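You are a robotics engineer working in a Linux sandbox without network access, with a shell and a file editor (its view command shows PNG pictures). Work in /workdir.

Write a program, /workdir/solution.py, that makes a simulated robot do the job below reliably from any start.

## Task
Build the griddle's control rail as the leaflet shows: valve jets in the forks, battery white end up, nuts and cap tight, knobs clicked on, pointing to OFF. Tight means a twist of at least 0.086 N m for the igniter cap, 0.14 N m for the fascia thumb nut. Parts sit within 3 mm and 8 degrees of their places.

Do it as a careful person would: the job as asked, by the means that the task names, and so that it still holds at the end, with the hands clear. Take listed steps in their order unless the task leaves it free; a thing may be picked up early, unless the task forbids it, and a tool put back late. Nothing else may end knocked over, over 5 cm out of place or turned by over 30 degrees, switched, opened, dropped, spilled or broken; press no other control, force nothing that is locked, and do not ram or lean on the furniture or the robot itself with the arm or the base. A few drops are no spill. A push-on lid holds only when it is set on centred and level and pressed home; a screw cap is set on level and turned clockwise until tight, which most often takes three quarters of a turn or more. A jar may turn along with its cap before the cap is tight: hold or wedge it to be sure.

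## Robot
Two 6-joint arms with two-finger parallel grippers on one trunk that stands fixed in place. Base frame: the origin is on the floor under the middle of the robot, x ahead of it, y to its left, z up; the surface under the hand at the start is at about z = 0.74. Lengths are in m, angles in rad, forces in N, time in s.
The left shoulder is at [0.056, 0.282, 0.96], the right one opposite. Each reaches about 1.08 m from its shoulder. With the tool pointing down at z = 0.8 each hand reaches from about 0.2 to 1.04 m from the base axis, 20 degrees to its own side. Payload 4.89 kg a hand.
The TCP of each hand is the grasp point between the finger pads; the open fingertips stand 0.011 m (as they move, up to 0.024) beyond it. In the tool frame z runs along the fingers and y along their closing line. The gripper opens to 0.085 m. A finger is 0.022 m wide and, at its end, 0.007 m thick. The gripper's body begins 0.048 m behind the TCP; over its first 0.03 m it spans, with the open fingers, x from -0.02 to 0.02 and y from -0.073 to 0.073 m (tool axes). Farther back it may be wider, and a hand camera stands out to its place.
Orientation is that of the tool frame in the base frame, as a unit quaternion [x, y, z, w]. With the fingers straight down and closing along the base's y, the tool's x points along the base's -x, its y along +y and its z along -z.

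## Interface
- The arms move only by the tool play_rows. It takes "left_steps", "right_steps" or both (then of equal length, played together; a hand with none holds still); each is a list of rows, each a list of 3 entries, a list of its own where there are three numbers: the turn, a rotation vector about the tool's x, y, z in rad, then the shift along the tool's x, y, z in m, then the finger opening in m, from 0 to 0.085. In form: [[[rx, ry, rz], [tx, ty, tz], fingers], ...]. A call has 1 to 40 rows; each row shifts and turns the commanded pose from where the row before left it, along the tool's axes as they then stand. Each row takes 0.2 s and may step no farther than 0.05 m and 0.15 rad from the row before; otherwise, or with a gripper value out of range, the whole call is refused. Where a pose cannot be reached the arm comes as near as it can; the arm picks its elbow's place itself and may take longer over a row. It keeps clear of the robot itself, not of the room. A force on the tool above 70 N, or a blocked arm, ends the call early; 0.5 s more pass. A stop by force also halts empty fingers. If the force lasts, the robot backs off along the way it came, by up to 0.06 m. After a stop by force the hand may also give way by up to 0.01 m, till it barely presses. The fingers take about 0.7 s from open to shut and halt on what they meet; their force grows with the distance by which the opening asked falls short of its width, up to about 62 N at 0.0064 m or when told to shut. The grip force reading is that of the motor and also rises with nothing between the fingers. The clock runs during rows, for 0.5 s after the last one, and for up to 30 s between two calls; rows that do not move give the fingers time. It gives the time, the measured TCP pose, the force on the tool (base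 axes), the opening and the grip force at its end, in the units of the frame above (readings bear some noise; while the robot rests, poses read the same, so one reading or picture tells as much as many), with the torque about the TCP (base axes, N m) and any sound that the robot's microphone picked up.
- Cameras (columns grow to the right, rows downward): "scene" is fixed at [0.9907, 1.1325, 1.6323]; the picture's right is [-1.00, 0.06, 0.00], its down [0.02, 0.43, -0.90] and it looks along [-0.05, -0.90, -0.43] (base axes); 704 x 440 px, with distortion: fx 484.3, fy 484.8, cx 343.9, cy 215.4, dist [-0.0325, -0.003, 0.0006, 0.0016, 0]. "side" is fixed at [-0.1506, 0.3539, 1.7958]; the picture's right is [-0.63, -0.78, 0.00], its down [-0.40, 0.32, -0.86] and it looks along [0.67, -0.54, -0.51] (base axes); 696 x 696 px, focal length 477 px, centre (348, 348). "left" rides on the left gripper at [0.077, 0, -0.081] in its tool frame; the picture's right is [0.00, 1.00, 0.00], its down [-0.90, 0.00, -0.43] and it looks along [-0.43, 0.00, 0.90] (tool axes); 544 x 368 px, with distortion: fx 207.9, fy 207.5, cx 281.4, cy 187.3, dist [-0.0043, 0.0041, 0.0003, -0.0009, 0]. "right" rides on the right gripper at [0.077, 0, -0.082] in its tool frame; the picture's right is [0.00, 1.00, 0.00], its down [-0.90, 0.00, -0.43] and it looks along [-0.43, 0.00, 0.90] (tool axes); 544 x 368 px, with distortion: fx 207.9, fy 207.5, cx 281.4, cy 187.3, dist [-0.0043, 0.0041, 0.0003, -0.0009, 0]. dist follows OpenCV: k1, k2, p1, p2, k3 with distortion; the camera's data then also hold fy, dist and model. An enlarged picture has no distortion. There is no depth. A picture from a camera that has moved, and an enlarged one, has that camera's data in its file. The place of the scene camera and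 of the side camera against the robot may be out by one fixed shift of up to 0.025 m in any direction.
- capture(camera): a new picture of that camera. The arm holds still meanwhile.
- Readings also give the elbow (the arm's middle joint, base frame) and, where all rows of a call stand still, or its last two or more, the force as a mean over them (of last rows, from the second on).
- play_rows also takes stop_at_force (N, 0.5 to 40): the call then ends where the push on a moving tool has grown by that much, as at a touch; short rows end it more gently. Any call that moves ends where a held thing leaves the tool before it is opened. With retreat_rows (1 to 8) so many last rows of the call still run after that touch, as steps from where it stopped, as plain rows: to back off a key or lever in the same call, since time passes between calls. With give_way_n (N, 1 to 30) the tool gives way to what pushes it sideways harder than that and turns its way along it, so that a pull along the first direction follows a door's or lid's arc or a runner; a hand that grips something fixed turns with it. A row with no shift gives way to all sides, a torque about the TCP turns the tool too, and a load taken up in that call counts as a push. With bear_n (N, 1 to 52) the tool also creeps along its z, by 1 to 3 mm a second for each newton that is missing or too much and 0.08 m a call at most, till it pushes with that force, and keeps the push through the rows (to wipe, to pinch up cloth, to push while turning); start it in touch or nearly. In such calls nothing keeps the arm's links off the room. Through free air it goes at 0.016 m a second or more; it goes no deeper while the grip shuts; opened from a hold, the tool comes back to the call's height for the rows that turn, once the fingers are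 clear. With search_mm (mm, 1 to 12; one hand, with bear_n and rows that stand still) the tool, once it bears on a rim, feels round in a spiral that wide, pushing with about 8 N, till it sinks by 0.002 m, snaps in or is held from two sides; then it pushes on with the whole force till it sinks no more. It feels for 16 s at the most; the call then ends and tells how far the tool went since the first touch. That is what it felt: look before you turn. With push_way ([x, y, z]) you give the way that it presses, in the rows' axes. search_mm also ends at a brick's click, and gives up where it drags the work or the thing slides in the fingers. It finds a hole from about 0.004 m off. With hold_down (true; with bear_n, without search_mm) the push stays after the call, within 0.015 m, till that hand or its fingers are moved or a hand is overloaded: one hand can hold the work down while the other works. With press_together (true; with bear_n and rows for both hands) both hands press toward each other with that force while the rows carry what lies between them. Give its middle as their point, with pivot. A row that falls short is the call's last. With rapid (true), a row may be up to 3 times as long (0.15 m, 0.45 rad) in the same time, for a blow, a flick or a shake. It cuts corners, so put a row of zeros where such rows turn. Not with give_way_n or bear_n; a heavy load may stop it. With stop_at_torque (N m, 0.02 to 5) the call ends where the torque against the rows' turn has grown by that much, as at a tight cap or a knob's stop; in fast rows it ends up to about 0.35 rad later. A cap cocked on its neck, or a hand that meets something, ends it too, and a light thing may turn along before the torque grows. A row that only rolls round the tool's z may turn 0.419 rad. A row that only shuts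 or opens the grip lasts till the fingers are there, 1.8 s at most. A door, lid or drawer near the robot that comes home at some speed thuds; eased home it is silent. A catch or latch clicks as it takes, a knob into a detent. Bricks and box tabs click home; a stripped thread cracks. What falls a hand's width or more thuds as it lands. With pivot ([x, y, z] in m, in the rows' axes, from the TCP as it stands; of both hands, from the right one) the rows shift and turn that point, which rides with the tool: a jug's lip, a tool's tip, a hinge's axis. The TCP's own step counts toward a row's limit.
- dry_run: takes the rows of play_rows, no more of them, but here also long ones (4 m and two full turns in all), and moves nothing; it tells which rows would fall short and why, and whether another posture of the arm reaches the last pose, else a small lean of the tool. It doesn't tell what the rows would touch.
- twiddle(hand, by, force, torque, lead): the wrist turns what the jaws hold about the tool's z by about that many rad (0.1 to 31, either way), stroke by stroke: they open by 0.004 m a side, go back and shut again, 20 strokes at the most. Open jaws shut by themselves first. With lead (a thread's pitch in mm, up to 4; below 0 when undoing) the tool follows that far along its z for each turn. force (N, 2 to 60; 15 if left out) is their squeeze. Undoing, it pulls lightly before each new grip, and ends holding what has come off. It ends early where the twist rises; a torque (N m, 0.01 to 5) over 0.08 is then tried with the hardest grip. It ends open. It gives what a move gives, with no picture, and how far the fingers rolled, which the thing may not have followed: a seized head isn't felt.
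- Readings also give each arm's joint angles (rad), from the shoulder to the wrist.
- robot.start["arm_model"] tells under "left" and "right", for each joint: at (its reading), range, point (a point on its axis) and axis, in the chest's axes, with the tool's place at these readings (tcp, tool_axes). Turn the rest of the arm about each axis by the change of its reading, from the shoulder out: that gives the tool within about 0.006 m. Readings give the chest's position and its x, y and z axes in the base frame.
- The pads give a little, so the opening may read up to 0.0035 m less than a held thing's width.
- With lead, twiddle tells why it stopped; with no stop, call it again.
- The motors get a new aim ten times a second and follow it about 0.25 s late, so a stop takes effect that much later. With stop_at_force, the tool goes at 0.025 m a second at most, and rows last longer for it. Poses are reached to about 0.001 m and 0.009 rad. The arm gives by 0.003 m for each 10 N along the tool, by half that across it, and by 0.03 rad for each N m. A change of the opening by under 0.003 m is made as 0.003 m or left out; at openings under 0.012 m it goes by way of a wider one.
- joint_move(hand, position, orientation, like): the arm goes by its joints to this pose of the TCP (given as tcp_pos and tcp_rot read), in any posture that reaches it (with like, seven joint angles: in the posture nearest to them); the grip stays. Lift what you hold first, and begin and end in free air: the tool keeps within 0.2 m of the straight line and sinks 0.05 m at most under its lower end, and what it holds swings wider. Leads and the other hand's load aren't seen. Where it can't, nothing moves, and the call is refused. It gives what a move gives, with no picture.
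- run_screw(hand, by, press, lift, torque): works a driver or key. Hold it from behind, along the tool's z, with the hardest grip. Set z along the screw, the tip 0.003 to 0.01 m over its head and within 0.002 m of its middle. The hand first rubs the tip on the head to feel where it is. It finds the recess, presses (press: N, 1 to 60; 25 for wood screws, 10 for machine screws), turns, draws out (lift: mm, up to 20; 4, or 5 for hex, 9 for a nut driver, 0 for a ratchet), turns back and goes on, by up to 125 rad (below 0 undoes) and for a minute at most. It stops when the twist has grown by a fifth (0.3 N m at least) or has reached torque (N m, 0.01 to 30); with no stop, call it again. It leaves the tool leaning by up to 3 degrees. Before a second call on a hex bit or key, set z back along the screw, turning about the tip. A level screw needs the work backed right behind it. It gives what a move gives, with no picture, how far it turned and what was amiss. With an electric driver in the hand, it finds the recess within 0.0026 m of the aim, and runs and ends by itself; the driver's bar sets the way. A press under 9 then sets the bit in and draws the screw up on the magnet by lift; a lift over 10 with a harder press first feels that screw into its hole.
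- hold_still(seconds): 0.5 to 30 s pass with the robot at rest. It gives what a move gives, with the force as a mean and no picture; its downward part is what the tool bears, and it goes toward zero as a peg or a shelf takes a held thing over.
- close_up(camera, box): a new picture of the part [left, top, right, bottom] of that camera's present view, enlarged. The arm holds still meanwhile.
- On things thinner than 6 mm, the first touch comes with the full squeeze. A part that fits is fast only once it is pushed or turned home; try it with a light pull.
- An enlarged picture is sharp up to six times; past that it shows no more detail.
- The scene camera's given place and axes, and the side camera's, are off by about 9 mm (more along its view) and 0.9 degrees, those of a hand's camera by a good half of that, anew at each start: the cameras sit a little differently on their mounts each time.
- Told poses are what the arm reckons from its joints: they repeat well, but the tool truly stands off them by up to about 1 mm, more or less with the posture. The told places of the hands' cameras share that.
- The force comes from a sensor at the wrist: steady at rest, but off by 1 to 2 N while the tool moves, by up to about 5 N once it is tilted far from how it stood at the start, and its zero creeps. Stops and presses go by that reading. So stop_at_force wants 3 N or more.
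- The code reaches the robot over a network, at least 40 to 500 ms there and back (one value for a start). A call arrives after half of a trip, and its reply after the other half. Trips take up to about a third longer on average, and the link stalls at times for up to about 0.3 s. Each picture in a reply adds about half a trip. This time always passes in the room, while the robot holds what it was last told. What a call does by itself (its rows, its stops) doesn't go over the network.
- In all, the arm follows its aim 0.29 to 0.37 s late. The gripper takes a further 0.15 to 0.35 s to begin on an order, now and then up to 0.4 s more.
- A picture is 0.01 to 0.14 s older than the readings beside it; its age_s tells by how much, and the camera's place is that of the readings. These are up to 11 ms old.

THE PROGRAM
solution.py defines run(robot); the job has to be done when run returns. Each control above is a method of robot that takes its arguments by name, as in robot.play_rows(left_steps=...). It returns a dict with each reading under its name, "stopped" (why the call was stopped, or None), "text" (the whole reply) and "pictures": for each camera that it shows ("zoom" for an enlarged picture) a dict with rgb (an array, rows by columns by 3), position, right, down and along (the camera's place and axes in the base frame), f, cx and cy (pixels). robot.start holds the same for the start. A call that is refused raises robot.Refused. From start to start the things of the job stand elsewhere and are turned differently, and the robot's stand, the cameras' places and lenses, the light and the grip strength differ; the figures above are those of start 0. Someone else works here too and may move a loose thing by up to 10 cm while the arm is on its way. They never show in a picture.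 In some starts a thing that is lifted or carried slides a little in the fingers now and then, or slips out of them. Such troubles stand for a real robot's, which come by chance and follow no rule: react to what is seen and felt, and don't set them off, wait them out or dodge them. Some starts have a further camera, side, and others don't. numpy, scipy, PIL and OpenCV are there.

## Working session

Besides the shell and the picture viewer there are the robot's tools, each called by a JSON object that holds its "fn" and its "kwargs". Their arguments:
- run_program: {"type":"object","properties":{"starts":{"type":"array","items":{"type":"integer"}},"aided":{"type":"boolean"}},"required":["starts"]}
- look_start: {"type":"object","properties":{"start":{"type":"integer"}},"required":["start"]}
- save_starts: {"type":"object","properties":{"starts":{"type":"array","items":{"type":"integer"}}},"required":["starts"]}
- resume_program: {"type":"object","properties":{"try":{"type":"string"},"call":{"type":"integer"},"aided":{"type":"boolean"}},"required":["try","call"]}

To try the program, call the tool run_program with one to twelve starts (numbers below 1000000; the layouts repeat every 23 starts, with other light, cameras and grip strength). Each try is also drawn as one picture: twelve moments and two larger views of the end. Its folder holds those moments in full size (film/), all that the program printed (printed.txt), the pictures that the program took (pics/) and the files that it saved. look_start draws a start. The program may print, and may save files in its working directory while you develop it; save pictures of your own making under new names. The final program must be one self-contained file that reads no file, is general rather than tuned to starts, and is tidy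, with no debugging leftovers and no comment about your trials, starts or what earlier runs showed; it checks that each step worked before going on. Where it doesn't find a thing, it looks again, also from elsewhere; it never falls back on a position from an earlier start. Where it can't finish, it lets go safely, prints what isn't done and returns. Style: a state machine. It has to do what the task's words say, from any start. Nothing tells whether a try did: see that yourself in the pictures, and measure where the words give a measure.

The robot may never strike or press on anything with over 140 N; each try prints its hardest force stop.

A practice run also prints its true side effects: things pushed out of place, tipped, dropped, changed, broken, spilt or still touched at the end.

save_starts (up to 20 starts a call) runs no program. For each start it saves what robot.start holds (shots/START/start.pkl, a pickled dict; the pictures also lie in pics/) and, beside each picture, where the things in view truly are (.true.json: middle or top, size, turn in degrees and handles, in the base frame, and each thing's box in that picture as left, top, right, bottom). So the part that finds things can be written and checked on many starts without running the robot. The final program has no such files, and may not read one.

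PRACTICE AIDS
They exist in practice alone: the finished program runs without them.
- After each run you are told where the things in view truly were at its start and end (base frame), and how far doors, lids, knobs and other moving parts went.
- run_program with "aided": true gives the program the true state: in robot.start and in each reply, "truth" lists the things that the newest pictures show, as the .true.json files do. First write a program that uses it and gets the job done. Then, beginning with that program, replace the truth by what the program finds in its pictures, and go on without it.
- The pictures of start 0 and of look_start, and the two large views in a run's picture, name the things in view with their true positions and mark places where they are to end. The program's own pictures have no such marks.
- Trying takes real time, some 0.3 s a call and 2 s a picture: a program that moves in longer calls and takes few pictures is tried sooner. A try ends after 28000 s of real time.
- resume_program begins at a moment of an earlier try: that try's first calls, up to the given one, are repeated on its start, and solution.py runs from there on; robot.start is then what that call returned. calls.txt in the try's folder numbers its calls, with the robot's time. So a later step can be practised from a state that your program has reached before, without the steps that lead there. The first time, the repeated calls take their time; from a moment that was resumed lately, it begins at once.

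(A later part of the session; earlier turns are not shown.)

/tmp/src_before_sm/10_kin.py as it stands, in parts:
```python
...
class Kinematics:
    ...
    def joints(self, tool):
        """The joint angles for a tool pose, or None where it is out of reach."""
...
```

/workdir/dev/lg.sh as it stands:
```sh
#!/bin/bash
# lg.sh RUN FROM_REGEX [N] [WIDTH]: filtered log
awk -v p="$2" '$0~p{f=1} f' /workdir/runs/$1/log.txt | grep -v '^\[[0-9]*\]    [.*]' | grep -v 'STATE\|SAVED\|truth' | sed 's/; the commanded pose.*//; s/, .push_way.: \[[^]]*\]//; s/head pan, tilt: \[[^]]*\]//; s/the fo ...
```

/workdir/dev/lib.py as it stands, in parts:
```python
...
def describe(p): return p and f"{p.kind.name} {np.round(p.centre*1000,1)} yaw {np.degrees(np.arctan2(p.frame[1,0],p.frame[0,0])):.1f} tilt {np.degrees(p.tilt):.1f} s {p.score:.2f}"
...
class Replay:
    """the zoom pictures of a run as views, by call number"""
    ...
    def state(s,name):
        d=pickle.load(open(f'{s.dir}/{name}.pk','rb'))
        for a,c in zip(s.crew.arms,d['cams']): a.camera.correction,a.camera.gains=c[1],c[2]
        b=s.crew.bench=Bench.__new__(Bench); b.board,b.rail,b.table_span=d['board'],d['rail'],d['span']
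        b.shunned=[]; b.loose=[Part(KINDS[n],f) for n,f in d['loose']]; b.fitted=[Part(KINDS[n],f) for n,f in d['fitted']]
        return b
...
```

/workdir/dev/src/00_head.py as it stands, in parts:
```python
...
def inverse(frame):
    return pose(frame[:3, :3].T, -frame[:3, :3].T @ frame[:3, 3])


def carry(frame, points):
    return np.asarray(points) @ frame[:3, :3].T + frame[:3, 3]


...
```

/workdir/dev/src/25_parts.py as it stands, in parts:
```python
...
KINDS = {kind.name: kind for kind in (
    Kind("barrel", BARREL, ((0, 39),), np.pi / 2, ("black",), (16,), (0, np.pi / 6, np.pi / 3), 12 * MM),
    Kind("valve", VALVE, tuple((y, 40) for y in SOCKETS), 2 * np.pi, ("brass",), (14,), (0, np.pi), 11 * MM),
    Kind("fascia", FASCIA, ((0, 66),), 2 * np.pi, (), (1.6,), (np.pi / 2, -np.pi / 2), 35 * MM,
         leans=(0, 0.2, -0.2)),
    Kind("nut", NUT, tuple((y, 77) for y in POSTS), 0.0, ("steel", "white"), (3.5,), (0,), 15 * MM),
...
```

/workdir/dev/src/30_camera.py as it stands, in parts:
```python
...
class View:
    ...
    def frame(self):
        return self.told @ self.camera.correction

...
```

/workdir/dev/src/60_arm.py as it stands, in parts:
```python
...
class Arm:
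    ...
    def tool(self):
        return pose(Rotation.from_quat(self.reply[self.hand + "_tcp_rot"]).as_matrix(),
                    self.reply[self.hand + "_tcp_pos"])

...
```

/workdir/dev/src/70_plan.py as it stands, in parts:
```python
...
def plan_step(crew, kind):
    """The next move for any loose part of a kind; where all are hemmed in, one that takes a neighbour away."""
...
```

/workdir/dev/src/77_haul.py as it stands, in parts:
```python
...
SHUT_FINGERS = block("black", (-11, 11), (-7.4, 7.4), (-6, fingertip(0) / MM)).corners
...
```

```bash
cd /workdir/dev && cat > _u.py <<'E'
from lib import *
r=Replay('023_start19'); b=r.state('state5'); crew=r.crew
f=[p for p in b.loose if p.kind.name=='fascia'][0]; print(describe(f), b.board[:3,3], b.rail[:3,3])
h=plan_step(crew,KINDS['fascia'])
for arm,hold in zip(crew.arms,h.holds):
    t=f.frame@hold; print(arm.hand,t[:3,3]*1000,'z',t[:3,2],'x',t[:3,0], arm.kinematics.joints(t), arm.kinematics.range[2])
    c=carry(t,SHUT_FINGERS); c=c[np.argsort(c[:,2])[:4]]; print(c*1000); print(carry(inverse(f.frame),c)*1000)
for n in (236,238,274,276):
    if n in r.shots: v=r(n); print(n,v.tool[:3,3],v.tool[:3,2],v.tool[:3,0])
E
python3 _u.py; cat src/48_bench.py
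```

```text
fascia [1011.1 -242.6  750.7] yaw -0.8 tilt 10.2 s 0.00 [ 0.8453 -0.1629  0.7517] [ 0.8449 -0.1637  0.7517]
left [995.7276 -20.2838 776.039 ] z [ 0.704  -0.0596 -0.7077] x [-0.0019  0.9963 -0.0858] [ 0.3542  1.4646  0.4366  2.6673  1.7602 -1.2558] [0.0349 2.8623]
[[1007.3738  -11.2128  752.8962]
 [1007.4161  -33.1317  754.783 ]
 [1017.8842  -10.299   763.2758]
 [1017.9264  -32.2179  765.1626]]
[[ -7.0994 231.2957   7.9936]
 [ -7.0994 209.366    9.7517]
 [  1.3887 232.2646  20.0788]
 [  1.3887 210.3349  21.8369]]
right [1002.8281 -466.4549  779.0801] z [ 0.1819  0.0656 -0.9811] x [-0.983   0.039  -0.1797] [-0.2184  1.2877  0.4849  1.9377  1.4673 -0.1768] [0.0349 2.8623]
[[ 996.1925 -471.8291  752.9919]
 [ 996.5841 -457.0722  754.0505]
 [1017.8176 -472.6864  756.9444]
 [1018.2091 -457.9295  758.0029]]
[[ -11.9564 -229.4122    3.871 ]
 [ -11.9564 -214.6596    5.0537]
 [   8.6334 -230.0316   11.5963]
 [   8.6334 -215.2789   12.779 ]]
236 [ 0.998  -0.0121  0.8266] [ 0.7092 -0.0551 -0.7028] [-0.0031  0.9967 -0.0813]
238 [ 1.0022 -0.4741  0.8282] [ 0.1807  0.0677 -0.9812] [-0.983   0.0443 -0.1779]
274 [1.0028 0.0206 0.8297] [ 0.5094 -0.0663 -0.858 ] [0.8605 0.0458 0.5074]
276 [ 1.0023 -0.4411  0.8286] [ 0.1783  0.0717 -0.9814] [-0.9837  0.0369 -0.176 ]

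# --------------------------------------------------------------------------
# The bench: what is known to be where
# --------------------------------------------------------------------------

class Bench:
    """The table, the board with the rail, and the parts found so far."""

    def __init__(self, board, rail, views):
        self.board, self.rail = board, rail
        self.loose, self.fitted = [], []
        self.shunned = []  # tool poses at which a grip has failed
        self.table_span = self._table_span(views)

    def _table_span(self, views):
        grid = Grid(shifted(self.board, -BOARD_HEIGHT * Z), (-0.4, 0.21), (-0.9, 0.9), 0.004)
        x, y = grid.local[..., 0], grid.local[..., 1]
        top = within(x, y, BOARD_SPAN, 0.012)
        for view in views:
            colours, shown = grid.lay(view, colours_of(view.balanced()))
            alike = likeness(colours)
            top |= shown & (alike[MATERIALS.index("wood")] > alike[MATERIALS.index("other")] + 2.5)
        rows = ndimage.binary_closing(top[:, np.abs(y[0]) < 0.4].mean(axis=1) > 0.5, iterations=2)
        columns = ndimage.binary_closing(top[np.abs(x[:, 0]) < 0.14].mean(axis=0) > 0.4, iterations=2)
        spans = []
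        for inside, places in ((rows, x[:, 0]), (columns, y[0])):
            runs, _ = ndimage.label(inside)
            run = places[runs == runs[np.abs(places).argmin()]]
            spans.append((run.min() / MM, run.max() / MM))
        return spans

    @property
    def level(self):
        return self.board[2, 3]

    def local(self, points):
        return carry(inverse(self.board), points)

    def over(self, spans, points, margin):
        local = self.local(points)
        return within(local[..., 0], local[..., 1], spans, margin)

    def on_board(self, points, margin=0.0):
        return self.over(BOARD_SPAN, points, margin)

    def on_table(self, points, margin=0.0):
        return self.over(self.table_span, points, margin)

    def ground(self, points, margin=0.0):
        return self.level - BOARD_HEIGHT * ~self.on_board(points, margin)

    def clearance(self, shape, frame):
        """How far a shape floats above the table or the board."""
        points = carry(frame, np.vstack([shape.corners, shape.edge_points]))
        return float(np.min(points[:, 2] - self.ground(points, -MM)))

    def bodies(self, without=()):
        """Everything that stands on the table or the board, as shapes with their poses."""
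        return ([(RAIL, self.rail), (STANDS, self.board)]
                + [part.body for part in self.loose + self.fitted if part not in without])

    def assembly(self):
        return [(RAIL, self.rail)] + [part.body for part in self.fitted]

    def move_assembly(self, motion):
        """Takes note that the rail, which only stands on the board, has slid with all that is on it."""
        rail = flattened(motion @ self.rail, self.level)
        for part in self.fitted:
            part.frame = rail @ inverse(self.rail) @ part.frame
        self.rail = rail

    def missing(self, kind):
        return len(kind.places) - sum(part.kind is kind for part in self.loose + self.fitted)

    def open_seats(self, kind):
        seats = [self.rail @ pose(None, (0, y * MM, z * MM)) for y, z in kind.places]
        return [seat for seat in seats if not any(part.kind is kind and gap(part.frame, seat) < 0.02
                                                  for part in self.fitted)]
```

```bash
cd /workdir/dev/src && cat 50_search*
```

```text
# --------------------------------------------------------------------------
# Finding loose parts
# --------------------------------------------------------------------------

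PART_MATERIALS = ("brass", "black", "red", "brown", "green", "white", "steel", "sage")
GOOD_SCORE, FAIR_SCORE = 0.6, 0.45


@dataclass
class Seed:
    """A patch of a picture that nothing known explains."""
    point: np.ndarray
    kinds: list
    promise: float


class Chart:
    """A view on a coarse grid: the evidence for each material, and for edges in each direction."""

    PITCH, DIRECTIONS, BORDER = 1.4 * MM, 6, 70

    def __init__(self, view, bench, bodies):
        self.view, self.bench = view, bench
        distance = np.linalg.norm(view.on_level((view.size - 1) / 2, bench.level + 0.015) - view.eye)
        self.zoom = min(1.0, distance / (view.focal * self.PITCH))
        self.size = np.round(view.size * self.zoom).astype(int)
        colours = colours_of(cv2.resize(view.balanced(), self.size, interpolation=cv2.INTER_AREA))
        self.alike = likeness(colours)
        pixels = (np.dstack(np.meshgrid(*map(np.arange, self.size))) + 0.5) / self.zoom - 0.5
        places = view.on_level(pixels, bench.level)
        self.off_table = ~bench.on_table(view.on_level(pixels, bench.level - BOARD_HEIGHT), -2 * MM)
        on_plate = bench.over(NAME_PLATE, places, 4 * MM)
        grounds = (("mat", bench.on_board(places, 6 * MM)), ("wood", ~bench.on_board(places, -5 * MM)), ("white", on_plate))
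        self.ground = np.max([np.where(there, self.alike[MATERIALS.index(name)], -3) for name, there in grounds], axis=0)
        lightness, plain = colours[..., 2], bench.on_board(places, -4 * MM) & ~on_plate
        self.sharp = (np.hypot(*np.gradient(lightness)) > 0.04) & plain
        bends = [4 * ndimage.gaussian_filter(lightness, 2, order) for order in ((2, 0), (0, 2), (1, 1))]
        self.pitted = ((bends[0] + bends[1]) / 2 - np.hypot((bends[0] - bends[1]) / 2, bends[2]) > 0.05) & plain
        self.hidden = cv2.dilate(view.outlines(view.blockers, self.zoom), disc(2)) > 0
        self.explain(bodies)

    def explain(self, bodies):
        """Takes the given shapes as known."""
        self.known = (cv2.dilate(self.view.outlines(bodies, self.zoom), disc(2.4)) > 0) | self.off_table
        best = self.alike[[MATERIALS.index(name) for name in PART_MATERIALS]].max(axis=0)
        evidence = np.clip(np.minimum(self.alike - self.ground, self.alike - best + 2.5) / 2, -1, 1)
        self.evidence = (np.where(self.known, np.minimum(evidence, 0.2), evidence) * ~self.hidden).astype(np.float32)
        unknown = ~self.known & ~self.hidden
        rough = cv2.morphologyEx((self.sharp & unknown).astype(np.uint8), cv2.MORPH_CLOSE, disc(3)) > 0
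        pits = cv2.dilate((self.pitted & unknown).astype(np.uint8), disc(6)) > 0
        self.odd = ((best > self.ground + 1.5) | rough | pits) & unknown
        self.__dict__.pop("layers", None)

    def seeds(self):
        """The middles of the patches that nothing known explains, each with the kinds of part that it may be."""
        odd = cv2.morphologyEx(self.odd.astype(np.uint8), cv2.MORPH_OPEN, disc(1)) > 0

        def density(mask):
            return cv2.GaussianBlur((mask & odd).astype(np.float32), (0, 0), 4.5)

        def share_of(names):
            return density(np.any([self.evidence[MATERIALS.index(name)] > 0.6 for name in names], axis=0))

        def peaks(image, least):
            return np.argwhere((image > least) & (image == cv2.dilate(image, disc(9))))

        shares = {kind: share_of(kind.telltales) for kind in KINDS.values() if kind.telltales}
        coloured, seeds = share_of(("brass", "black", "red", "brown", "green")), []
        for cell in np.vstack([peaks(coloured, 0.1), peaks(density(odd) - coloured + 2 * density(self.pitted), 0.15)]):
            pixel = (cell[::-1] + 0.5) / self.zoom - 0.5
            ranks = {kind: float(share[tuple(cell)]) for kind, share in shares.items()}
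            if coloured[tuple(cell)] < 0.25 and self.bench.missing(KINDS["nut"]):
                ranks[KINDS["nut"]] += 2.5 * self.nut_match(self.view.on_level(pixel, self.bench.level + 0.003))
            kinds = sorted((kind for kind in ranks if ranks[kind] > 0.08), key=ranks.get, reverse=True)
            if kinds:
                seeds.append(Seed(self.view.on_level(pixel, self.bench.level + 0.012), kinds, min(ranks[kinds[0]], 1)))
        return seeds

    def nut_match(self, centre):
        """A nut is as grey as the board, so only its edges give it away."""
        rotations = [np.eye(3)] + [swing(Z, axis) for axis in sphere_points(40)]
        return max(self.match(NUT, pose(rotation, centre - rotation @ NUT.centre), 6).max() for rotation in rotations) - 0.06

    def layers(self):
        tones = cv2.resize(self.view.tones, 2 * self.size, interpolation=cv2.INTER_AREA)
        across, down = (cv2.Sobel(tones, cv2.CV_32F, *order, scale=0.125) for order in ((1, 0), (0, 1)))
        doubled = np.mean((across + 1j * down) ** 2, axis=2)
        slope = np.sqrt(np.abs(doubled))
        strength = slope ** 2 / (slope ** 2 + 0.045 ** 2)
        edges = []
        for direction in np.arange(self.DIRECTIONS) * np.pi / self.DIRECTIONS:
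            layer = strength * np.maximum(0, np.cos(np.angle(doubled) - 2 * direction)) ** 2
            layer = cv2.GaussianBlur(cv2.resize(layer.astype(np.float32), self.size, interpolation=cv2.INTER_AREA),
                                     (0, 0), 0.7)
            edges.append((layer - 0.7 * cv2.blur(layer, (13, 13))) * np.where(self.known, 0.4, 1) * ~self.hidden)
        layers = np.concatenate([edges, self.evidence]).astype(np.float32)
        return np.pad(layers, ((0, 0), (self.BORDER,) * 2, (self.BORDER,) * 2))

    def match(self, shape, frame, half):
        """How well a shape at a pose matches, for each shift of it in the chart by up to half."""
        edges, faces = shape.aspect(carry(inverse(frame), self.view.eye))
        points = np.vstack([shape.edge_points[edges], shape.face_points[faces],
                            shape.edge_points[edges] + MM * shape.tangents[edges]])
        pixels = (self.view.project(carry(frame, points))[0] + 0.5) * self.zoom - 0.5
        count = len(edges) + len(faces)
        runs = pixels[count:] - pixels[:len(edges)]
        directions = np.round(np.arctan2(-runs[:, 0], runs[:, 1]) / np.pi * self.DIRECTIONS) % self.DIRECTIONS
        layers = np.concatenate([directions.astype(int), self.DIRECTIONS + shape.face_materials[faces]])
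        windows = np.lib.stride_tricks.sliding_window_view(self.layers, (2 * half + 1,) * 2, axis=(1, 2))
        corners = np.clip(np.round(pixels[:count]).astype(int) + self.BORDER - half, 0,
                          np.array(windows.shape[2:0:-1]) - 1)
        patches = windows[layers, corners[:, 1], corners[:, 0]]
        return patches[:len(edges)].mean(axis=0) + 0.3 * patches[len(edges):].mean(axis=0)

    def colour_support(self, shape, frame):
        """How well the colours bear a shape out, less what looks like more of it just outside its outline."""
        faces = shape.seen_faces(carry(inverse(frame), self.view.eye))
        pixels = (self.view.project(carry(frame, shape.face_points[faces]))[0] + 0.5) * self.zoom
        columns, rows = np.clip(pixels.astype(int), 0, self.size - 1).T
        materials = shape.face_materials[faces]
        inside = np.minimum(self.evidence[materials, rows, columns] + 0.4, 1).mean()
        outline = self.view.outlines([(shape, frame)], self.zoom)
        ring = cv2.dilate(outline, disc(3)) > cv2.dilate(outline, disc(1))
        spill = np.any(self.evidence[np.unique(materials)][:, ring] > 0.6, axis=0).mean() if ring.any() else 1.0
        return float(inside - 1.5 * spill)


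def orientations(kind, upright):
    """The orientations to try: standing only, or all the others."""
    step = np.radians(10 if upright else 18)
    spins = [turn(Z, angle) for angle in np.arange(0, kind.period - 0.01, step)] or [np.eye(3)]
    if upright:
        return spins
    axes = np.vstack([sphere_points(150 if kind.period else 400), circle_points(24), -Z])
    return [swing(Z, axis) @ spin for axis in axes for spin in spins]


def likely_poses(shape, rotations, charts, point, span, lows, most):
    """The best few poses of a shape near a point, with its lowest corner at one of the given levels."""
    across = np.arange(-span, span + MM, 1.5 * MM)
    heights = np.arange(min(lows), max(lows) + shape.radius + 2 * MM, 2 * MM)
    centres = np.stack(np.meshgrid(heights, point[0] + across, point[1] + across, indexing="ij"), -1)[..., [1, 2, 0]]
    middle = np.array([point[0], point[1], np.mean(lows) + 0.6 * shape.radius])
    lookups = []
    for chart in charts:
        shifts = np.round((chart.view.project(centres)[0] - chart.view.project(middle)[0]) * chart.zoom).astype(int)
        half = min(np.abs(shifts).max(), 40)
        columns, rows = np.moveaxis(np.clip(shifts + half, 0, 2 * half), -1, 0)
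        lookups.append((chart, half, rows * (2 * half + 1) + columns))
    found = []
    for rotation in rotations:
        rise = -np.min((shape.corners - shape.centre) @ rotation[2])
        floors = np.unique(np.round((np.array(lows) + rise - heights[0]) / (2 * MM)).astype(int))
        frame = pose(rotation, middle - rotation @ shape.centre)
        total = sum(chart.match(shape, frame, half).ravel()[index[floors]] for chart, half, index in lookups)
        found.append((total.max(), shifted(frame, centres[floors].reshape(-1, 3)[total.argmax()] - middle)))
    chosen = []
    for _, frame in sorted(found, key=lambda entry: -entry[0]):
        if all(np.trace(frame[:3, :3].T @ other[:3, :3]) < 2.85 for other in chosen):
            chosen.append(frame)
            if len(chosen) == most:
                break
    return chosen


def respun(shape, frame, views, others=()):
    """A fit cannot find a knob's spin from afar, as only its pointer shows it; so that is searched for in steps."""
    if shape is KNOB:
        for span, step in ((30, 3), (2, 0.5)):
            frame = max((frame @ pose(turn(Z, angle)) for angle in np.radians(np.arange(-span, span + 0.1, step))),
                        key=lambda frame: edge_support(shape, frame, views, others))
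    return frame


def verdict(part, charts, bench, others):
    """A score for a part at its pose: about 0.7 for a true one."""
    shape, frame = part.body
    views = [chart.view for chart in charts]
    edges = edge_support(shape, frame, views, others)
    if shape is FASCIA and any(edge_support(shape, shifted(frame, along * frame[:3, 1]), views, others) > edges
                               for along in (DIAL_PITCH, -DIAL_PITCH)):
        return 0.0
    if any(np.linalg.norm(carry(place, other.centre) - part.centre) < 0.01 for other, place in others if other is shape):
        return 0.0
    colours = np.mean([chart.colour_support(shape, frame) for chart in charts])
    clearance = bench.clearance(shape, frame)
    points = carry(frame, shape.face_points[::5])
    overlap = -min([clearance] + [other.depths(carry(inverse(place), points)).min() for other, place in others
                                  if np.linalg.norm(carry(place, other.centre) - part.centre) < other.radius + shape.radius])
    return edges + 0.3 * (min(colours, 0.6) - 0.6) - 40 * max(overlap - 0.002, 0) - 5 * max(clearance - 0.003, 0)


def settled(kind, guess, charts, bench, others, reaches=(4, 3, 2, 1.3, 0.8, 0.6)):
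    """The part fitted to the charts' views. One that nearly stands on a level is set down flat."""
    shape, views = kind.shape, [chart.view for chart in charts]
    part = Part(kind, fit(shape, guess, views, FREE, reaches, others=others))
    part.score = verdict(part, charts, bench, others)
    if abs(part.frame[2, 2]) > np.cos(0.14):
        frame = pose(swing(part.frame[:3, 2], Z * np.sign(part.frame[2, 2])) @ part.frame[:3, :3])
        frame = shifted(frame, part.centre - carry(frame, shape.centre))
        frame = shifted(frame, -bench.clearance(shape, frame) * Z)
        flat = Part(kind, fit(shape, frame, views, slack(1e-4, 0.3, 0.01, 0.0007), (1.5, 1, 0.6), np.eye(3), others))
        flat.score = verdict(flat, charts, bench, others) + 0.02
        if flat.score > part.score - 0.03:
            return flat
    return part


def identify(kinds, point, charts, bench, others, least_score, span=0.024):
    """The part that best explains the charts near a point, or None."""
    around = point + (span + 0.02) * np.vstack([circle_points(8), np.zeros(3)])
    grounds = bench.ground(around)
    near = [(shape, frame) for shape, frame in others
            if shape.depths(carry(inverse(frame), point[None]))[0] < span + 0.05]
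    best = None
    for upright in (True, False):
        lows = np.unique(grounds) if upright else np.arange(grounds.min(), grounds.max() + MM, 4 * MM)
        for kind in kinds:
            for guess in likely_poses(kind.shape, orientations(kind, upright), charts, point, span, lows,
                                      3 if upright else 10):
                part = settled(kind, guess, charts, bench, near)
                if best is None or part.score > best.score:
                    best = part
        if best is not None and best.score > GOOD_SCORE:
            break
    if best is None:
        return None
    best.frame = respun(*best.body, [chart.view for chart in charts], near)
    return best if verdict(best, charts, bench, near) > least_score - 0.02 else None


def right_way_round(frame, views):
    """The fascia's pose or its reverse, whichever has the red HI marks toward +y and IGNITE toward -x."""
    patch = np.array([(x, y, 0) for x in np.arange(-3, 3.1, 0.5) for y in np.arange(-3, 3.1, 0.5)])
    marks = [(patch + (0, y + 20.5, 10.8), patch + (0, y - 20.5, 10.8), 0) for y in SOCKETS]
    marks.append((patch * (0.7, 3.5, 1) + (-21, 0, 10.8), patch * (0.7, 3.5, 1) + (21, 0, 10.8), 1))
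    lead = 0.0
    for view in views:
        colours = colours_of(view.balanced())
        for *places, channel in marks:
            places = [carry(frame, place * MM) for place in places]
            if all(view.shows(place).all() for place in places):
                here, opposite = (View.sample(colours, view.project(place)[0])[:, channel].mean() for place in places)
                lead += here - opposite
    return frame if lead > 0 else frame @ pose(turn(Z, np.pi))


def find_fascia(views, bench, heights, others):
    """The fascia, with its face at about one of those heights over the board, or None.

    It is found by its long green face with the four pale dials.
    """
    def pattern(x, y):
        spans = (-29, 29), (-215, 215)
        return 1.5 * (within(x, y, spans) & (off_sockets(x, y) > 0.028)) - 0.5 * within(x, y, spans, 0.016)

    sage, green, found = MATERIALS.index("sage"), [], []
    for view in views:
        alike = likeness(colours_of(cv2.pyrDown(view.balanced())))
        green.append(np.clip(alike[sage] - np.delete(alike, sage, 0).max(axis=0) + 0.5, 0, 1))
    for height in heights:
        grid = Grid(shifted(bench.board, height * Z), (-0.3, 0.32), (-0.8, 0.75), 0.004)
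        found.append(grid.best_fit(grid.mosaic(views, green), pattern, 0.24, np.radians(np.arange(-90, 90, 1.5))))
    trace("fascia matches", [round(match, 2) for match, _ in found])  #dev
    fits = [fit(FASCIA, shifted(frame, (drop - FASCIA_TOP) * Z) @ pose(turn(Y, roll)), views,
                slack(0.1, 0.05, 0.01, 0.004), (8, 6, 4, 3, 2, 1.5, 1), others=others)
            for match, frame in found if match > 0.15
            for drop, roll in ((0.005, 0), (-0.007, 0), (0, 0.2), (0, -0.2))]
    best = max((Part(KINDS["fascia"], frame, edge_support(FASCIA, frame, views, others)) for frame in fits),
               key=lambda part: part.score, default=None)
    if best is None or best.score < 0.35:
        return None
    best.frame = right_way_round(best.frame, views)
    return best


def still_there(part, charts, bench):
    """Whether the charts that show a part's place still show the part."""
    shape, frame = part.body
    others = bench.bodies(without=[part])
    points = carry(frame, shape.face_points[::7])
    charts = [chart for chart in charts if chart.view.shows(points, others=others).mean() > 0.3]
    if not charts:
        return True
    views = [chart.view for chart in charts]
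    found = Part(part.kind, fit(shape, frame, views, slack(0.01, 0.03, 0.002, 0.001), (2, 1.5, 1), np.eye(3), others))
    trace("still there", describe(part), verdict(found, charts, bench, others))  #dev
    return verdict(found, charts, bench, others) > FAIR_SCORE


def track_assembly(bench, views, point, freedom, reaches, others=()):
    """Follows the rail, with what is on it, to where the views show it. Returns its motion."""
    motion = displacement(bench.assembly(), pose(None, point), views, freedom, reaches, others)
    support = joint_support(moved(bench.assembly(), motion), views, others)
    trace("track", round(support, 2), tw(pose(None, point), motion @ pose(None, point)))  #dev
    if support < 0.48:
        raise Setback("the rail is not where it was")
    bench.move_assembly(motion)
    return motion


def find_assembly(bench, views):
    """Finds the rail in views of the whole bench, wherever it may have got to."""
    freedom, reaches = slack(1e-4, 0.03, 0.01, 0.001), (9, 6, 4, 3, 2, 1.3, 1)
    try:
        track_assembly(bench, views, bench.rail[:3, 3], freedom, reaches)
    except Setback:
        cover = next((part for part in bench.fitted if part.kind.name == "fascia"), None)
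        if cover is None:
            bench.move_assembly(find_bar(views, bench.board) @ inverse(bench.rail))
        elif found := find_fascia(views, bench, [cover.frame[2, 3] + FASCIA_TOP - bench.level], []):
            bench.move_assembly(found.frame @ inverse(cover.frame))
        track_assembly(bench, views, bench.rail[:3, 3], freedom, reaches)
```

```bash
cd /workdir/dev/src && cat 80_assemble*
```

```text
# --------------------------------------------------------------------------
# Putting parts in their places
# --------------------------------------------------------------------------

SEATED, SLIDING_FORCE = 2 * MM, 10
# A thread's pitch in millimetres, the turns that it takes, and the twist that counts as tight.
THREADS = {"nut": (1.0, 6, 0.14), "cap": (2.0, 2, 0.086)}


def check_assembly(crew):
    """Looks at both ends of the rail and at its middle, to know how it stands before the fascia goes on."""
    bench, views = crew.bench, []
    for y in (0.12, -0.12):
        point = carry(bench.rail, (0, y, 0.06))
        views += crew.close_views(point, 0.085, count=1)
    track_assembly(bench, views, bench.rail[:3, 3], slack(1e-4, 0.02, 0.005, 0.001), (5, 3, 2, 1.3, 0.8, 0.6))


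def present(crew, move):
    """Holds the part beside and above its seat, measures both in one picture, and returns the seat."""
    arm, bench, kind, seat = move.arm, crew.bench, move.part.kind, move.target
    tool = seat @ inverse(arm.held.frame)
    aside = -0.09 * seat[:3, 0] if kind.name == "fascia" else -0.03 * tool[:3, 0]
    hover = shifted(tool, (kind.entry + HOVER) * Z + aside)
    hover[:3, 3] = arm.kinematics.drawn_in(hover[:3, 3], hover[:3, 2])[0]
    crew.travel(arm, hover)
    view = arm.look(kind.shape.surround(arm.tool @ arm.held.frame, 0.012), ball(seat[:3, 3] + 0.01 * Z, 0.04))
    measure_hold(arm, view)
    held, before = (kind.shape, view.tool @ arm.held.frame), bench.rail
    snap("present", view, bench.assembly() + [held])  #dev
    seat = track_assembly(bench, [view], seat[:3, 3], slack(1e-4, 0.0005, 0.003, 0.001), (4, 3, 2, 1.3, 0.8, 0.6),
                          [held]) @ seat
    move.target = bench.rail @ inverse(before) @ move.target
    if kind.name != "fascia":
        shape, frame = counterpart(bench, seat)
        others = [held] + [body for body in bench.assembly() if body[1] is not frame]
        lifted = [(shape, shifted(frame, (seat - move.target)[:3, 3]))]
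        motion = displacement(lifted, pose(None, seat[:3, 3]), [view], slack(1e-4, 1e-4, 0.001, 1e-5), (1.3, 0.8, 0.6), others)
        trace("counterpart", tw(seat, motion @ seat))  #dev
        seat = motion @ seat
    snap("present", view, bench.assembly() + [held])  #dev
    return seat


def counterpart(bench, seat):
    """The body that a part meets at its seat: a valve or the barrel, or else the rail."""
    below = [part for part in bench.fitted if part.kind.name in ("valve", "barrel")
             and np.linalg.norm((part.frame - seat)[:2, 3]) < 0.01]
    return below[0].body if below else (RAIL, bench.rail)


def height_over(arm, seat):
    return float(((arm.tool @ arm.held.frame)[:3, 3] - seat[:3, 3]) @ Z)


def lower(arm, seat, depth, force=4):
    """Brings the held part over its seat and down until it touches, or to that height above the seat."""
    tool = aligned(arm, seat)
    arm.go(shifted(tool, max(arm.aim[2, 3] - tool[2, 3], 0) * Z))
    arm.go(shifted(tool, (arm.held.kind.entry + 0.006) * Z))
    arm.follow([shifted(tool, (arm.held.kind.entry + 0.005) * Z)])
    return arm.touch(shifted(tool, depth * Z), force, step=0.002)


def is_down(arm, seat, height=SEATED):
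    """Whether the held part is as low as that over its seat. One that seems too high may only have slid in the fingers."""
    if height_over(arm, seat) > height:
        check_hold(arm)
    trace("height", hh(arm, seat))  #dev
    return height_over(arm, seat) < height


def press(arm, force):
    """Goes on down until the held part bears with that force."""
    for _ in range(3):
        arm.bear(force, rows=6)
        if arm.force[2] > 0.6 * force:
            return


def ease(arm):
    arm.bear(2, rows=6)


def sink(arm, seat, height):
    """Lets the held part slide down to that height over its seat, feeling for the way in where it has to."""
    lower(arm, seat, -3 * MM)
    trace("touch", hh(arm, seat))  #dev
    press(arm, SLIDING_FORCE)
    if is_down(arm, seat, height):
        return True
    arm.bear(SLIDING_FORCE, search_mm=4)
    press(arm, SLIDING_FORCE)
    return is_down(arm, seat, height)


def slide_home(arm, seat):
    down = sink(arm, seat, SEATED)
    ease(arm)
    return down


def drop_in(arm, seat):
    """Feeds the battery into the barrel as far as the fingers allow."""
    drop = arm.held.kind.drop
    if lower(arm, seat, drop) and not is_down(arm, seat, drop + 8 * MM):
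        arm.bear(5, search_mm=3)
        ease(arm)
    return is_down(arm, seat, drop + 8 * MM)


def recentre(arm, tool):
    """Takes the open fingers back to the thread's axis."""
    arm.follow(arm.sweep(arm.aim, tool))


def tighten(arm, upright, wanted):
    """Turns on with the hardest grip until the wrist feels the wanted twist. Returns the most that it felt."""
    opening, twists = arm.opening, []
    for _ in range(3):
        arm.set_fingers(0)
        unloaded = arm.moment[2]
        for _ in range(5):
            arm.play([arm.aim @ pose(turn(Z, angle)) for angle in (0.06, 0.12, 0.18)], loaded=True)
            twists.append(arm.moment[2] - unloaded)
            if len(twists) > 1 and min(twists[-2:]) > wanted:
                break
        arm.set_fingers(opening)
        recentre(arm, upright)
        trace("twists", np.round(twists, 2))  #dev
        if min(twists[-2:]) > wanted:
            break
    return sorted(twists)[-2]


def screw_home(arm, seat):
    """Sets a nut or the cap on its thread and turns it tight. One that binds early is undone again."""
    kind = arm.held.kind
    pitch, turns, tight = THREADS[kind.name]
    down = sink(arm, seat, (pitch * turns + 4) * MM)
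    ease(arm)
    if not down:
        return False
    lowest = shifted(aligned(arm, seat), (seat[2, 3] + fitting_grips(kind)[0].tool[2, 3] - aligned(arm, seat)[2, 3]) * Z)
    for _ in range(4):
        stopped = arm.twiddle(by=2 * np.pi * np.clip(turns + 1, 1.5, 3), force=15, torque=tight, lead=pitch)
        turns -= abs(arm.reply["fingers rolled"]) / (2 * np.pi)
        upright = shifted(lowest, max(pitch * turns, 1.5) * MM * Z)
        recentre(arm, upright)
        trace("twiddled", hh(arm, seat), turns)  #dev
        if stopped and turns < 0.6:
            break
    if turns < 0.6 and tighten(arm, upright, tight + 0.05) > tight:
        return True
    arm.twiddle(by=-2 * np.pi * min(THREADS[kind.name][1] - turns + 1, 4.9), force=30, lead=-pitch)
    arm.set_fingers(0)
    return False


def click_home(arm, seat):
    """Presses a knob onto its stem until it snaps on. Where nothing is heard, a light pull tells whether it did."""
    arm.heard = ""
    down = sink(arm, seat, 4 * MM)
    for force in (22, 34, 44, 52):
        if down and "snap" not in arm.heard:
            arm.bear(force, rows=6)
    trace("pressed", hh(arm, seat), arm.heard)  #dev
    ease(arm)
    return "snap" in arm.heard or down and arm.touch(shifted(arm.aim, 8 * MM * Z), 4, step=0.001)


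SEATINGS = {"barrel": slide_home, "valve": slide_home, "fascia": slide_home, "nut": screw_home, "battery": drop_in,
            "cap": screw_home, "knob": click_home}


def is_seated(part, views, bench):
    """Whether the views show a fitted part in its place."""
    shape, seat = part.body
    others = bench.bodies(without=[part])
    frame = respun(shape, fit(shape, seat, views, slack(0.02, 0.05, 0.002, 0.002), others=others), views, others)
    score = edge_support(shape, frame, views, others)
    trace("after", round(score, 2), tw(seat, frame))  #dev
    snap("after", views[0], [(shape, frame)] + others)  #dev
    return (score > FAIR_SCORE and gap(frame, seat) < 2.5 * MM
            and np.linalg.norm(turn_between(seat, frame) * [1, 1, part.kind.period > 0]) < 0.1)


def check_fitted(crew, arm, part):
    """Looks at a part that has just been let go; in doubt, looks again from two sides, at the rail too."""
    bench = crew.bench
    if is_seated(part, [arm.look(part.kind.shape.surround(part.frame, 0.02))], bench):
        return True
    views = list(crew.close_views(part.centre, 0.08, arm=arm))
    track_assembly(bench, views, part.centre, slack(1e-4, 0.02, 0.005, 0.001), (6, 4, 3, 2, 1.3, 0.8, 0.6))
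    return is_seated(part, views, bench)
```

```bash
cd /workdir && dev/lg.sh 023_start21 "MOVE barrel" 62 250; grep -n " truth " runs/023_start21/log.txt | grep -o "('igniter barrel[^)]*)\|('gas rail[^)]*)" | uniq | head
```

```text
[95] MOVE barrel [837. 240.5 779.1] yaw 8.1 tilt 0.0 s 0.64 ('left', False, 0.004) [0.7442 0.0356 0.7524]
[97] refound barrel [837.9 241.2 779.3] yaw 8.5 tilt 0.0 s 0.68 [0.9234 0.7371 0.194 ]
[99] > 12 l {'stop_at_force': 5} [837.9 241.4 792.4] F [ 0.4 -0.8 0.6] M [0.12 0.07 0.01] w 0.038 
[101] shut 0.0268 0.0268
[104] hold 0.69 0.69 0.69 [ 0.24 -0.01 0.39 0.06 0.08 -0.66] [-0.21 0.07 -0.37]
[106] > 4 l {'stop_at_force': 4} [744.1 35.6 796.3] F [-0.8 0.8 0.2] M [-0.1 -0.11 0.02] w 0.0268 
[107] > 10 l {'stop_at_force': 3} [744. 35.5 792.7] F [ 0.3 -0.4 1.3] M [0.07 0.04 0.01] w 0.0268 stopped in row 7 (left hand): touch
[109] MOVE barrel [744.2 35.6 778.9] yaw -0.4 tilt 0.0 s 0.00 ('right', True, 0.004) [ 0.844 -0.1151 0.7914]
[112] refound barrel [742.9 35.5 778.7] yaw -0.7 tilt 0.0 s 0.66 [-1.3323 -0.1454 -0.1452]
[114] > 13 r {'stop_at_force': 5} [743.7 35.9 793.9] F [0.1 0. 0.3] M [0. 0.01 0.02] w 0.0376 
[116] shut 0.0268 0.0268
[119] hold 0.7 0.71 0.7 [ 0.02 0.06 -0.44 -0.44 -0. 2.1 ] [0.45 0.02 0.94]
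[119] track 0.77 [-0. 0. -0. -0.31 -0.17 0.07]
[119] counterpart [-0. 0. -0. 0. -0. 0.]
[123] > 11 r {'stop_at_force': 4} [ 844.4 -115.4 845.1] F [-0.3 0.2 0.9] M [-0.01 -0.05 0.02] w 0.0268 stopped in row 6 (right hand): touch
[123] touch (12.9, ([0.42, 0.14]), ([-0.02, -0.05, -0.27]))
[124] > 6 r {'bear_n': 10} [ 844.5 -115.3 845.1] F [-2.5 -1.9 11.6] M [0.07 0.1 0.03] w 0.0268 
[125] hold 0.77 0.77 0.77 [ 0.08 0.02 -0.09 -0.72 -0.04 0.81] [-0.21 -0.02 0.16]
[125] height (12.74, ([0.75, 0.06]), ([-0.11, -0.1 , -0.18]))
[126] > 3 r {'bear_n': 10, 'search_mm': 4} [ 845.8 -119.1 845.2] F [-1.2 1.6 8.9] M [-0.05 0.03 -0.02] w 0.0268 the right tool went since the first touch: [0.0012, -0.0038, 0.0]
[127] > 6 r {'bear_n': 10} [ 846.1 -119.3 845.1] F [-1.2 1.5 8.6] M [-0.07 0.07 -0.02] w 0.0268 
[128] hold 0.78 0.78 0.78 [ 0.1 0.06 -0.07 -0.53 -0.04 0.67] [-0.13 -0.03 0.16]
[128] height (12.58, ([ 2.43, -3.98]), ([-0.06, -0.03, 0.25]))
[129] > 6 r {'bear_n': 2} [ 845.8 -120.3 845. ] F [-0.1 1.3 2.1] M [-0.04 -0.02 0. ] w 0.0268 
[132] hold 0.72 0.72 0.72 [-0.02 0.05 -1.08 -0.64 -0.01 0.87] [-0.14 0. 0.22]
[132] track 0.77 [-0. 0. -0. 0.02 -0.03 -0.02]
[132] counterpart [-0. 0. -0. 0. 0. 0.]
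[136] > 10 r {'stop_at_force': 4} [ 843.8 -114.9 845. ] F [0. 0.4 1. ] M [-0.05 0.01 0.02] w 0.0268 stopped in row 5 (right hand): touch
[136] touch (12.34, ([0.13, 0.42]), ([ 0.02, 0.11, -0.09]))
[137] > 6 r {'bear_n': 10} [ 843.8 -114.8 844.9] F [-1.5 -0.6 9.3] M [-0.19 0.02 -0.01] w 0.0268 
[138] hold 0.77 0.76 0.77 [ 0.04 0.01 1.4 -0.18 0. 0.2 ] [-0.05 0.01 0.04]
[138] height (12.2, ([0.3 , 0.36]), ([-0.18, -0.04, -1.63]))
[139] > 3 r {'bear_n': 10, 'search_mm': 4} [ 845.4 -117.4 844.9] F [-2.5 1.1 7. ] M [-0.01 0.06 -0.04] w 0.0268 the right tool went since the first touch: [0.0014, -0.0024, 0.0]
[140] > 6 r {'bear_n': 10} [ 846. -117.3 845. ] F [-1.9 0.1 9.6] M [-0.09 0.03 -0.02] w 0.0268 
[141] hold 0.77 0.77 0.77 [ 0.04 0.03 0.54 -0.19 -0. 0.2 ] [-0.06 -0. 0.04]
[141] height (12.27, ([ 2.61, -2.2 ]), ([-0.22, -0.11, -1.55]))
[142] > 6 r {'bear_n': 2} [ 846.1 -117.6 845. ] F [-0.7 -1. 2.9] M [ 0.02 -0.08 0. ] w 0.0268 
[145] hold 0.71 0.7 0.71 [ 0.01 0.04 0.29 -0.48 -0.04 0.61] [-0.12 -0.02 0.14]
[145] track 0.77 [-0. 0. 0. 0.07 0.24 -0.17]
[145] counterpart [-0. 0. 0. 0. 0. -0.]
[149] > 10 r {'stop_at_force': 4} [ 843.8 -115.4 844.9] F [-0.3 -0.5 1.5] M [ 0.07 -0.03 0. ] w 0.0268 stopped in row 5 (right hand): touch
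[149] touch (12.18, ([ 0.24, -0.65]), ([-0.26, 0.18, -0.17]))
[150] > 6 r {'bear_n': 10} [ 844. -115.4 844.9] F [-1.7 -1.2 9.2] M [ 0.14 -0.06 0. ] w 0.0268 
[151] hold 0.77 0.77 0.77 [-0.01 0.04 1.9 0.04 0.03 -0.01] [0.03 0.03 0.01]
[151] height (12.17, ([ 0.6 , -0.56]), ([-0.17, -0.05, -1.96]))
[152] > 3 r {'bear_n': 10, 'search_mm': 4} [ 846. -115.4 845.1] F [0.3 2.5 8.4] M [ 0.01 -0.09 0.01] w 0.0268 the right tool went since the first touch: [0.0018, 0.0, 0.0001]
[153] > 6 r {'bear_n': 10} [ 846.2 -115.6 845. ] F [1.4 1.6 9.6] M [-0.06 -0.03 0.01] w 0.0268 
[154] hold 0.75 0.76 0.75 [-0.02 0.02 0.85 -0.07 0. 0.05] [-0.03 0. -0. ]
[154] height (12.27, ([ 2.83, -0.76]), ([-0.14, -0.04, -3.06]))
[155] > 6 r {'bear_n': 2} [ 845.4 -116. 845. ] F [0.5 0.1 0.4] M [-0.02 0.06 -0.01] w 0.0268 
[155] SETBACK the barrel does not go into its place
[156] > hold_still r {'seconds': 0.5} [ 845.4 -116. 845. ] F [ 0.3 -0.1 0.3] M [ 0.01 0.05 -0.01] w 0.0268 
[160] > 26 r {'stop_at_force': 4} [743.4 35.2 793.1] F [ 0.3 -0.1 0.7] M [0.01 0.02 0. ] w 0.0268 stopped in row 15 (right hand): touch
[175] track 0.78 [ 0. 0. -0.01 0.34 -0.37 -0.02]
[175] still there fascia [ 974.3 -115.3 757.4] yaw -0.1 tilt 1.8 s 0.83 0.7765
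[175] still there knob [ 716. -439.1 765.2] yaw 177.2 tilt 0.0 s 0.79 0.7373
[175] still there nut [ 738.7 -300.5 758.9] yaw 3.7 tilt 0.0 s 0.71 0.6432
[175] still there nut [ 753.9 -218.2 757.5] yaw -3.4 tilt 0.2 s 0.75 0.596
[175] still there knob [ 654.9 -339. 753.7] yaw 151.6 tilt 0.0 s 0.79 0.7988
[175] still there knob [ 905.8 -419.8 765.4] yaw -85.4 tilt 0.0 s 0.76 0.7958
[175] still there knob [ 838.4 -518.5 765.5] yaw -8.3 tilt 0.0 s 0.77 0.8754
[175] still there cap [702.9 -74.4 766.1] yaw -5.7 tilt 0.0 s 0.86 0.8517
('igniter barrel', [0.838, 0.241, 0.778], -32.0, 0, [0.752, 0.805])
('gas rail', [0.845, -0.102, 0.798], -90.0, 0, [0.752, 0.844])
('igniter barrel', [0.744, 0.035, 0.778], -40.0, 0, [0.752, 0.805])
('gas rail', [0.845, -0.102, 0.798], -90.0, 0, [0.752, 0.844])
('igniter barrel', [0.845, -0.115, 0.818], -89.0, 0, [0.792, 0.845])
('gas rail', [0.845, -0.102, 0.798], -90.0, 0, [0.752, 0.844])
```

```bash
cd /workdir && dev/lg.sh 020_start4 "MOVE fascia" 8 250; grep -h "refound fascia" runs/0{19,20,22,23}_*/log.txt | cut -c1-150
```

```text
[226] MOVE fascia [960.9 -76.4 752.2] yaw -178.0 tilt 10.8 s 0.88 False [ 0.9236 -0.0738 0.7524]
[231] refound fascia [960.4 -76.1 752.7] yaw -177.9 tilt 11.8 s 0.45 [-0.4753 0.371 0.4996]
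[231] SETBACK the fascia is not where it was
[232] > hold_still r {'seconds': 0.5} [ 962.9 -305.6 827.5] F [ 0.3 -0.7 0.6] M [0.07 0.06 0. ] w 0.0 
[246] track 0.75 [ 0. -0. -0.05 1.01 -0.34 0.57]
[246] still there knob [ 625.9 -456.5 752.8] yaw 60.9 tilt 0.0 s 0.80 0.7875
[246] still there nut [ 623.4 -233. 745.7] yaw 3.2 tilt 0.4 s 0.80 0.7697
[246] still there battery [ 609.6 -146.3 765.1] yaw 0.1 tilt 0.0 s 0.91 0.9003
[214] refound fascia [975.5 -13.6 758.5] yaw 0.2 tilt 1.0 s 0.73 [-0.5425  0.6176 -0.0406]
[234] refound fascia [950.9 185.6 758.5] yaw -0.5 tilt 0.0 s 0.71 [-0.5604  0.2614 -0.103 ]
[242] refound fascia [ 924.7 -114.1  758.3] yaw -0.0 tilt 0.4 s 0.81 [-0.0314 -0.0101 -0.137 ]
[217] refound fascia [923.3 -16.9 758. ] yaw 0.1 tilt 0.2 s 0.81 [-0.1118 -0.7538  0.3539]
[235] refound fascia [900.6 -16.7 757.4] yaw -0.1 tilt 0.0 s 0.80 [ 1.1664 -0.2034  0.0077]
[231] refound fascia [960.4 -76.1 752.7] yaw -177.9 tilt 11.8 s 0.45 [-0.4753  0.371   0.4996]
[251] refound fascia [960.3 -76.3 752.8] yaw -177.9 tilt 11.7 s 0.47 [-0.5907  0.1573  0.3955]
[270] refound fascia [923.8 -73.7 757.8] yaw 179.8 tilt 0.0 s 0.90 [0.219  0.1197 0.0697]
[202] refound fascia [902.8  72.4 758.2] yaw -178.3 tilt 0.5 s 0.83 [0.5843 0.3257 0.3259]
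[208] refound fascia [ 959.4 -139.2  753.5] yaw -179.9 tilt 11.8 s 0.50 [-0.3922 -0.8247 -0.0676]
[226] refound fascia [ 933.7 -133.4  759.9] yaw -179.9 tilt 0.0 s 0.90 [-0.589  -0.0627  0.8253]
[212] refound fascia [ 923.8 -115.1  757.8] yaw -0.0 tilt 0.5 s 0.73 [-0.6265 -0.3553  0.1566]
[230] refound fascia [ 920.  -111.8  757.8] yaw 0.0 tilt 0.0 s 0.77 [ 0.0825  2.8997 -0.0399]
[217] refound fascia [ 924.5 -165.2  757.5] yaw -0.0 tilt 0.8 s 0.73 [-0.1177  0.469   0.6153]
[234] refound fascia [ 923.4 -163.4  757.6] yaw 0.0 tilt 0.0 s 0.80 [-0.6042  1.0482 -0.1495]
[226] refound fascia [ 974.3 -116.5  758.6] yaw 0.2 tilt 0.4 s 0.74 [-0.5233  0.0206  0.2704]
[245] refound fascia [ 940.4 -136.7  757.7] yaw -0.2 tilt 0.0 s 0.88 [-0.1473 -1.7114 -0.4437]
[212] refound fascia [ 925.1 -164.2  758.6] yaw -0.1 tilt 0.7 s 0.81 [ 0.2454 -0.2715  0.5987]
[230] refound fascia [ 922.9 -162.5  758.1] yaw 0.0 tilt 0.0 s 0.80 [ 0.717   0.7286 -0.1871]
[215] refound fascia [946.  -21.2 758.6] yaw -174.6 tilt 0.7 s 0.76 [-0.4335  0.5398  0.5511]
[233] refound fascia [910.9 -40.9 757.6] yaw 179.6 tilt 0.0 s 0.82 [-0.0676  3.7248 -0.2111]
[258] refound fascia [909.9 -41.  758.4] yaw 179.6 tilt 0.8 s 0.77 [-0.252  -0.0245  0.6959]
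[276] refound fascia [911.3 -41.5 757.5] yaw 179.9 tilt 0.0 s 0.81 [ 0.3059  3.1631 -0.3162]
[226] refound fascia [924.5  33.7 759.1] yaw -0.2 tilt 0.3 s 0.80 [-0.0726 -0.1019  0.5627]
[245] refound fascia [912.7  53.9 758.6] yaw 0.0 tilt 0.0 s 0.82 [1.1491 1.3407 0.5235]
[244] refound fascia [993.1  30.6 757.8] yaw -176.4 tilt 0.8 s 0.77 [-0.3881  0.2755  0.2162]
[265] refound fascia [942.8 203.4 757.9] yaw 179.5 tilt 0.0 s 0.82 [-0.3243 -0.3827  0.5241]
[193] refound fascia [929.6  13.6 757.6] yaw 173.6 tilt 0.5 s 0.76 [-0.5403 -0.3072  0.4913]
[212] refound fascia [903.8  14.2 757.6] yaw -179.7 tilt 0.0 s 0.84 [0.8433 0.356  0.3084]
[256] refound fascia [974.3 -66.6 758.7] yaw -0.1 tilt 0.7 s 0.72 [ 0.2521 -0.6941  0.3092]
[276] refound fascia [942.4 134.6 759.1] yaw -0.6 tilt 0.0 s 0.86 [0.9426 0.6819 0.6495]
[213] refound fascia [ 923.9 -115.5  758.2] yaw 0.0 tilt 0.3 s 0.79 [-0.3845 -0.1896  0.1209]
[238] refound fascia [ 973.8 -115.4  757.6] yaw 0.0 tilt 0.2 s 0.82 [-0.11   -0.2938  0.048 ]
[257] refound fascia [ 941.1 -132.3  757.4] yaw -0.1 tilt 0.0 s 0.83 [ 0.0068  2.1822 -0.5363]
[238] refound fascia [1010.7 -242.8  750.8] yaw -0.5 tilt 11.8 s 0.47 [-0.3252 -0.2528  0.0691]
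[257] refound fascia [ 932.4 -122.5  757.1] yaw 2.6 tilt 0.0 s 0.00 [ 0.1804  0.0914 -0.0016]
[276] refound fascia [1010.2 -211.1  751.5] yaw -0.4 tilt 11.7 s 0.49 [ 0.573   0.1686 -0.0601]
[294] refound fascia [ 960.  -242.5  757.1] yaw -2.5 tilt 0.0 s -0.35 [-2.4721  0.0584  0.0097]
[237] refound fascia [973.1  10.2 757.6] yaw -175.4 tilt 0.1 s 0.57 [-0.0556 -0.2022  0.5133]
[257] refound fascia [942.3 202.7 758.1] yaw 180.0 tilt 0.0 s 0.74 [-0.5819  0.0753  0.5677]
[309] refound fascia [ 973.8 -115.4  757.5] yaw 0.1 tilt 0.5 s 0.75 [-0.488  -0.0538  0.1168]
[328] refound fascia [ 941.2 -132.8  757.5] yaw -0.2 tilt 0.0 s 0.79 [ 0.0404  1.6149 -0.3369]
[221] refound fascia [974.  -15.2 757.5] yaw 0.0 tilt 0.6 s 0.72 [-0.6293 -0.3889  0.1793]
[243] refound fascia [951.7 181.3 758.1] yaw -0.1 tilt 0.0 s 0.80 [-0.1432 -2.5914  0.539 ]
[213] refound fascia [ 922.4 -185.6  757.7] yaw -7.5 tilt 0.6 s 0.84 [ 0.0336  0.2683 -0.6061]
```

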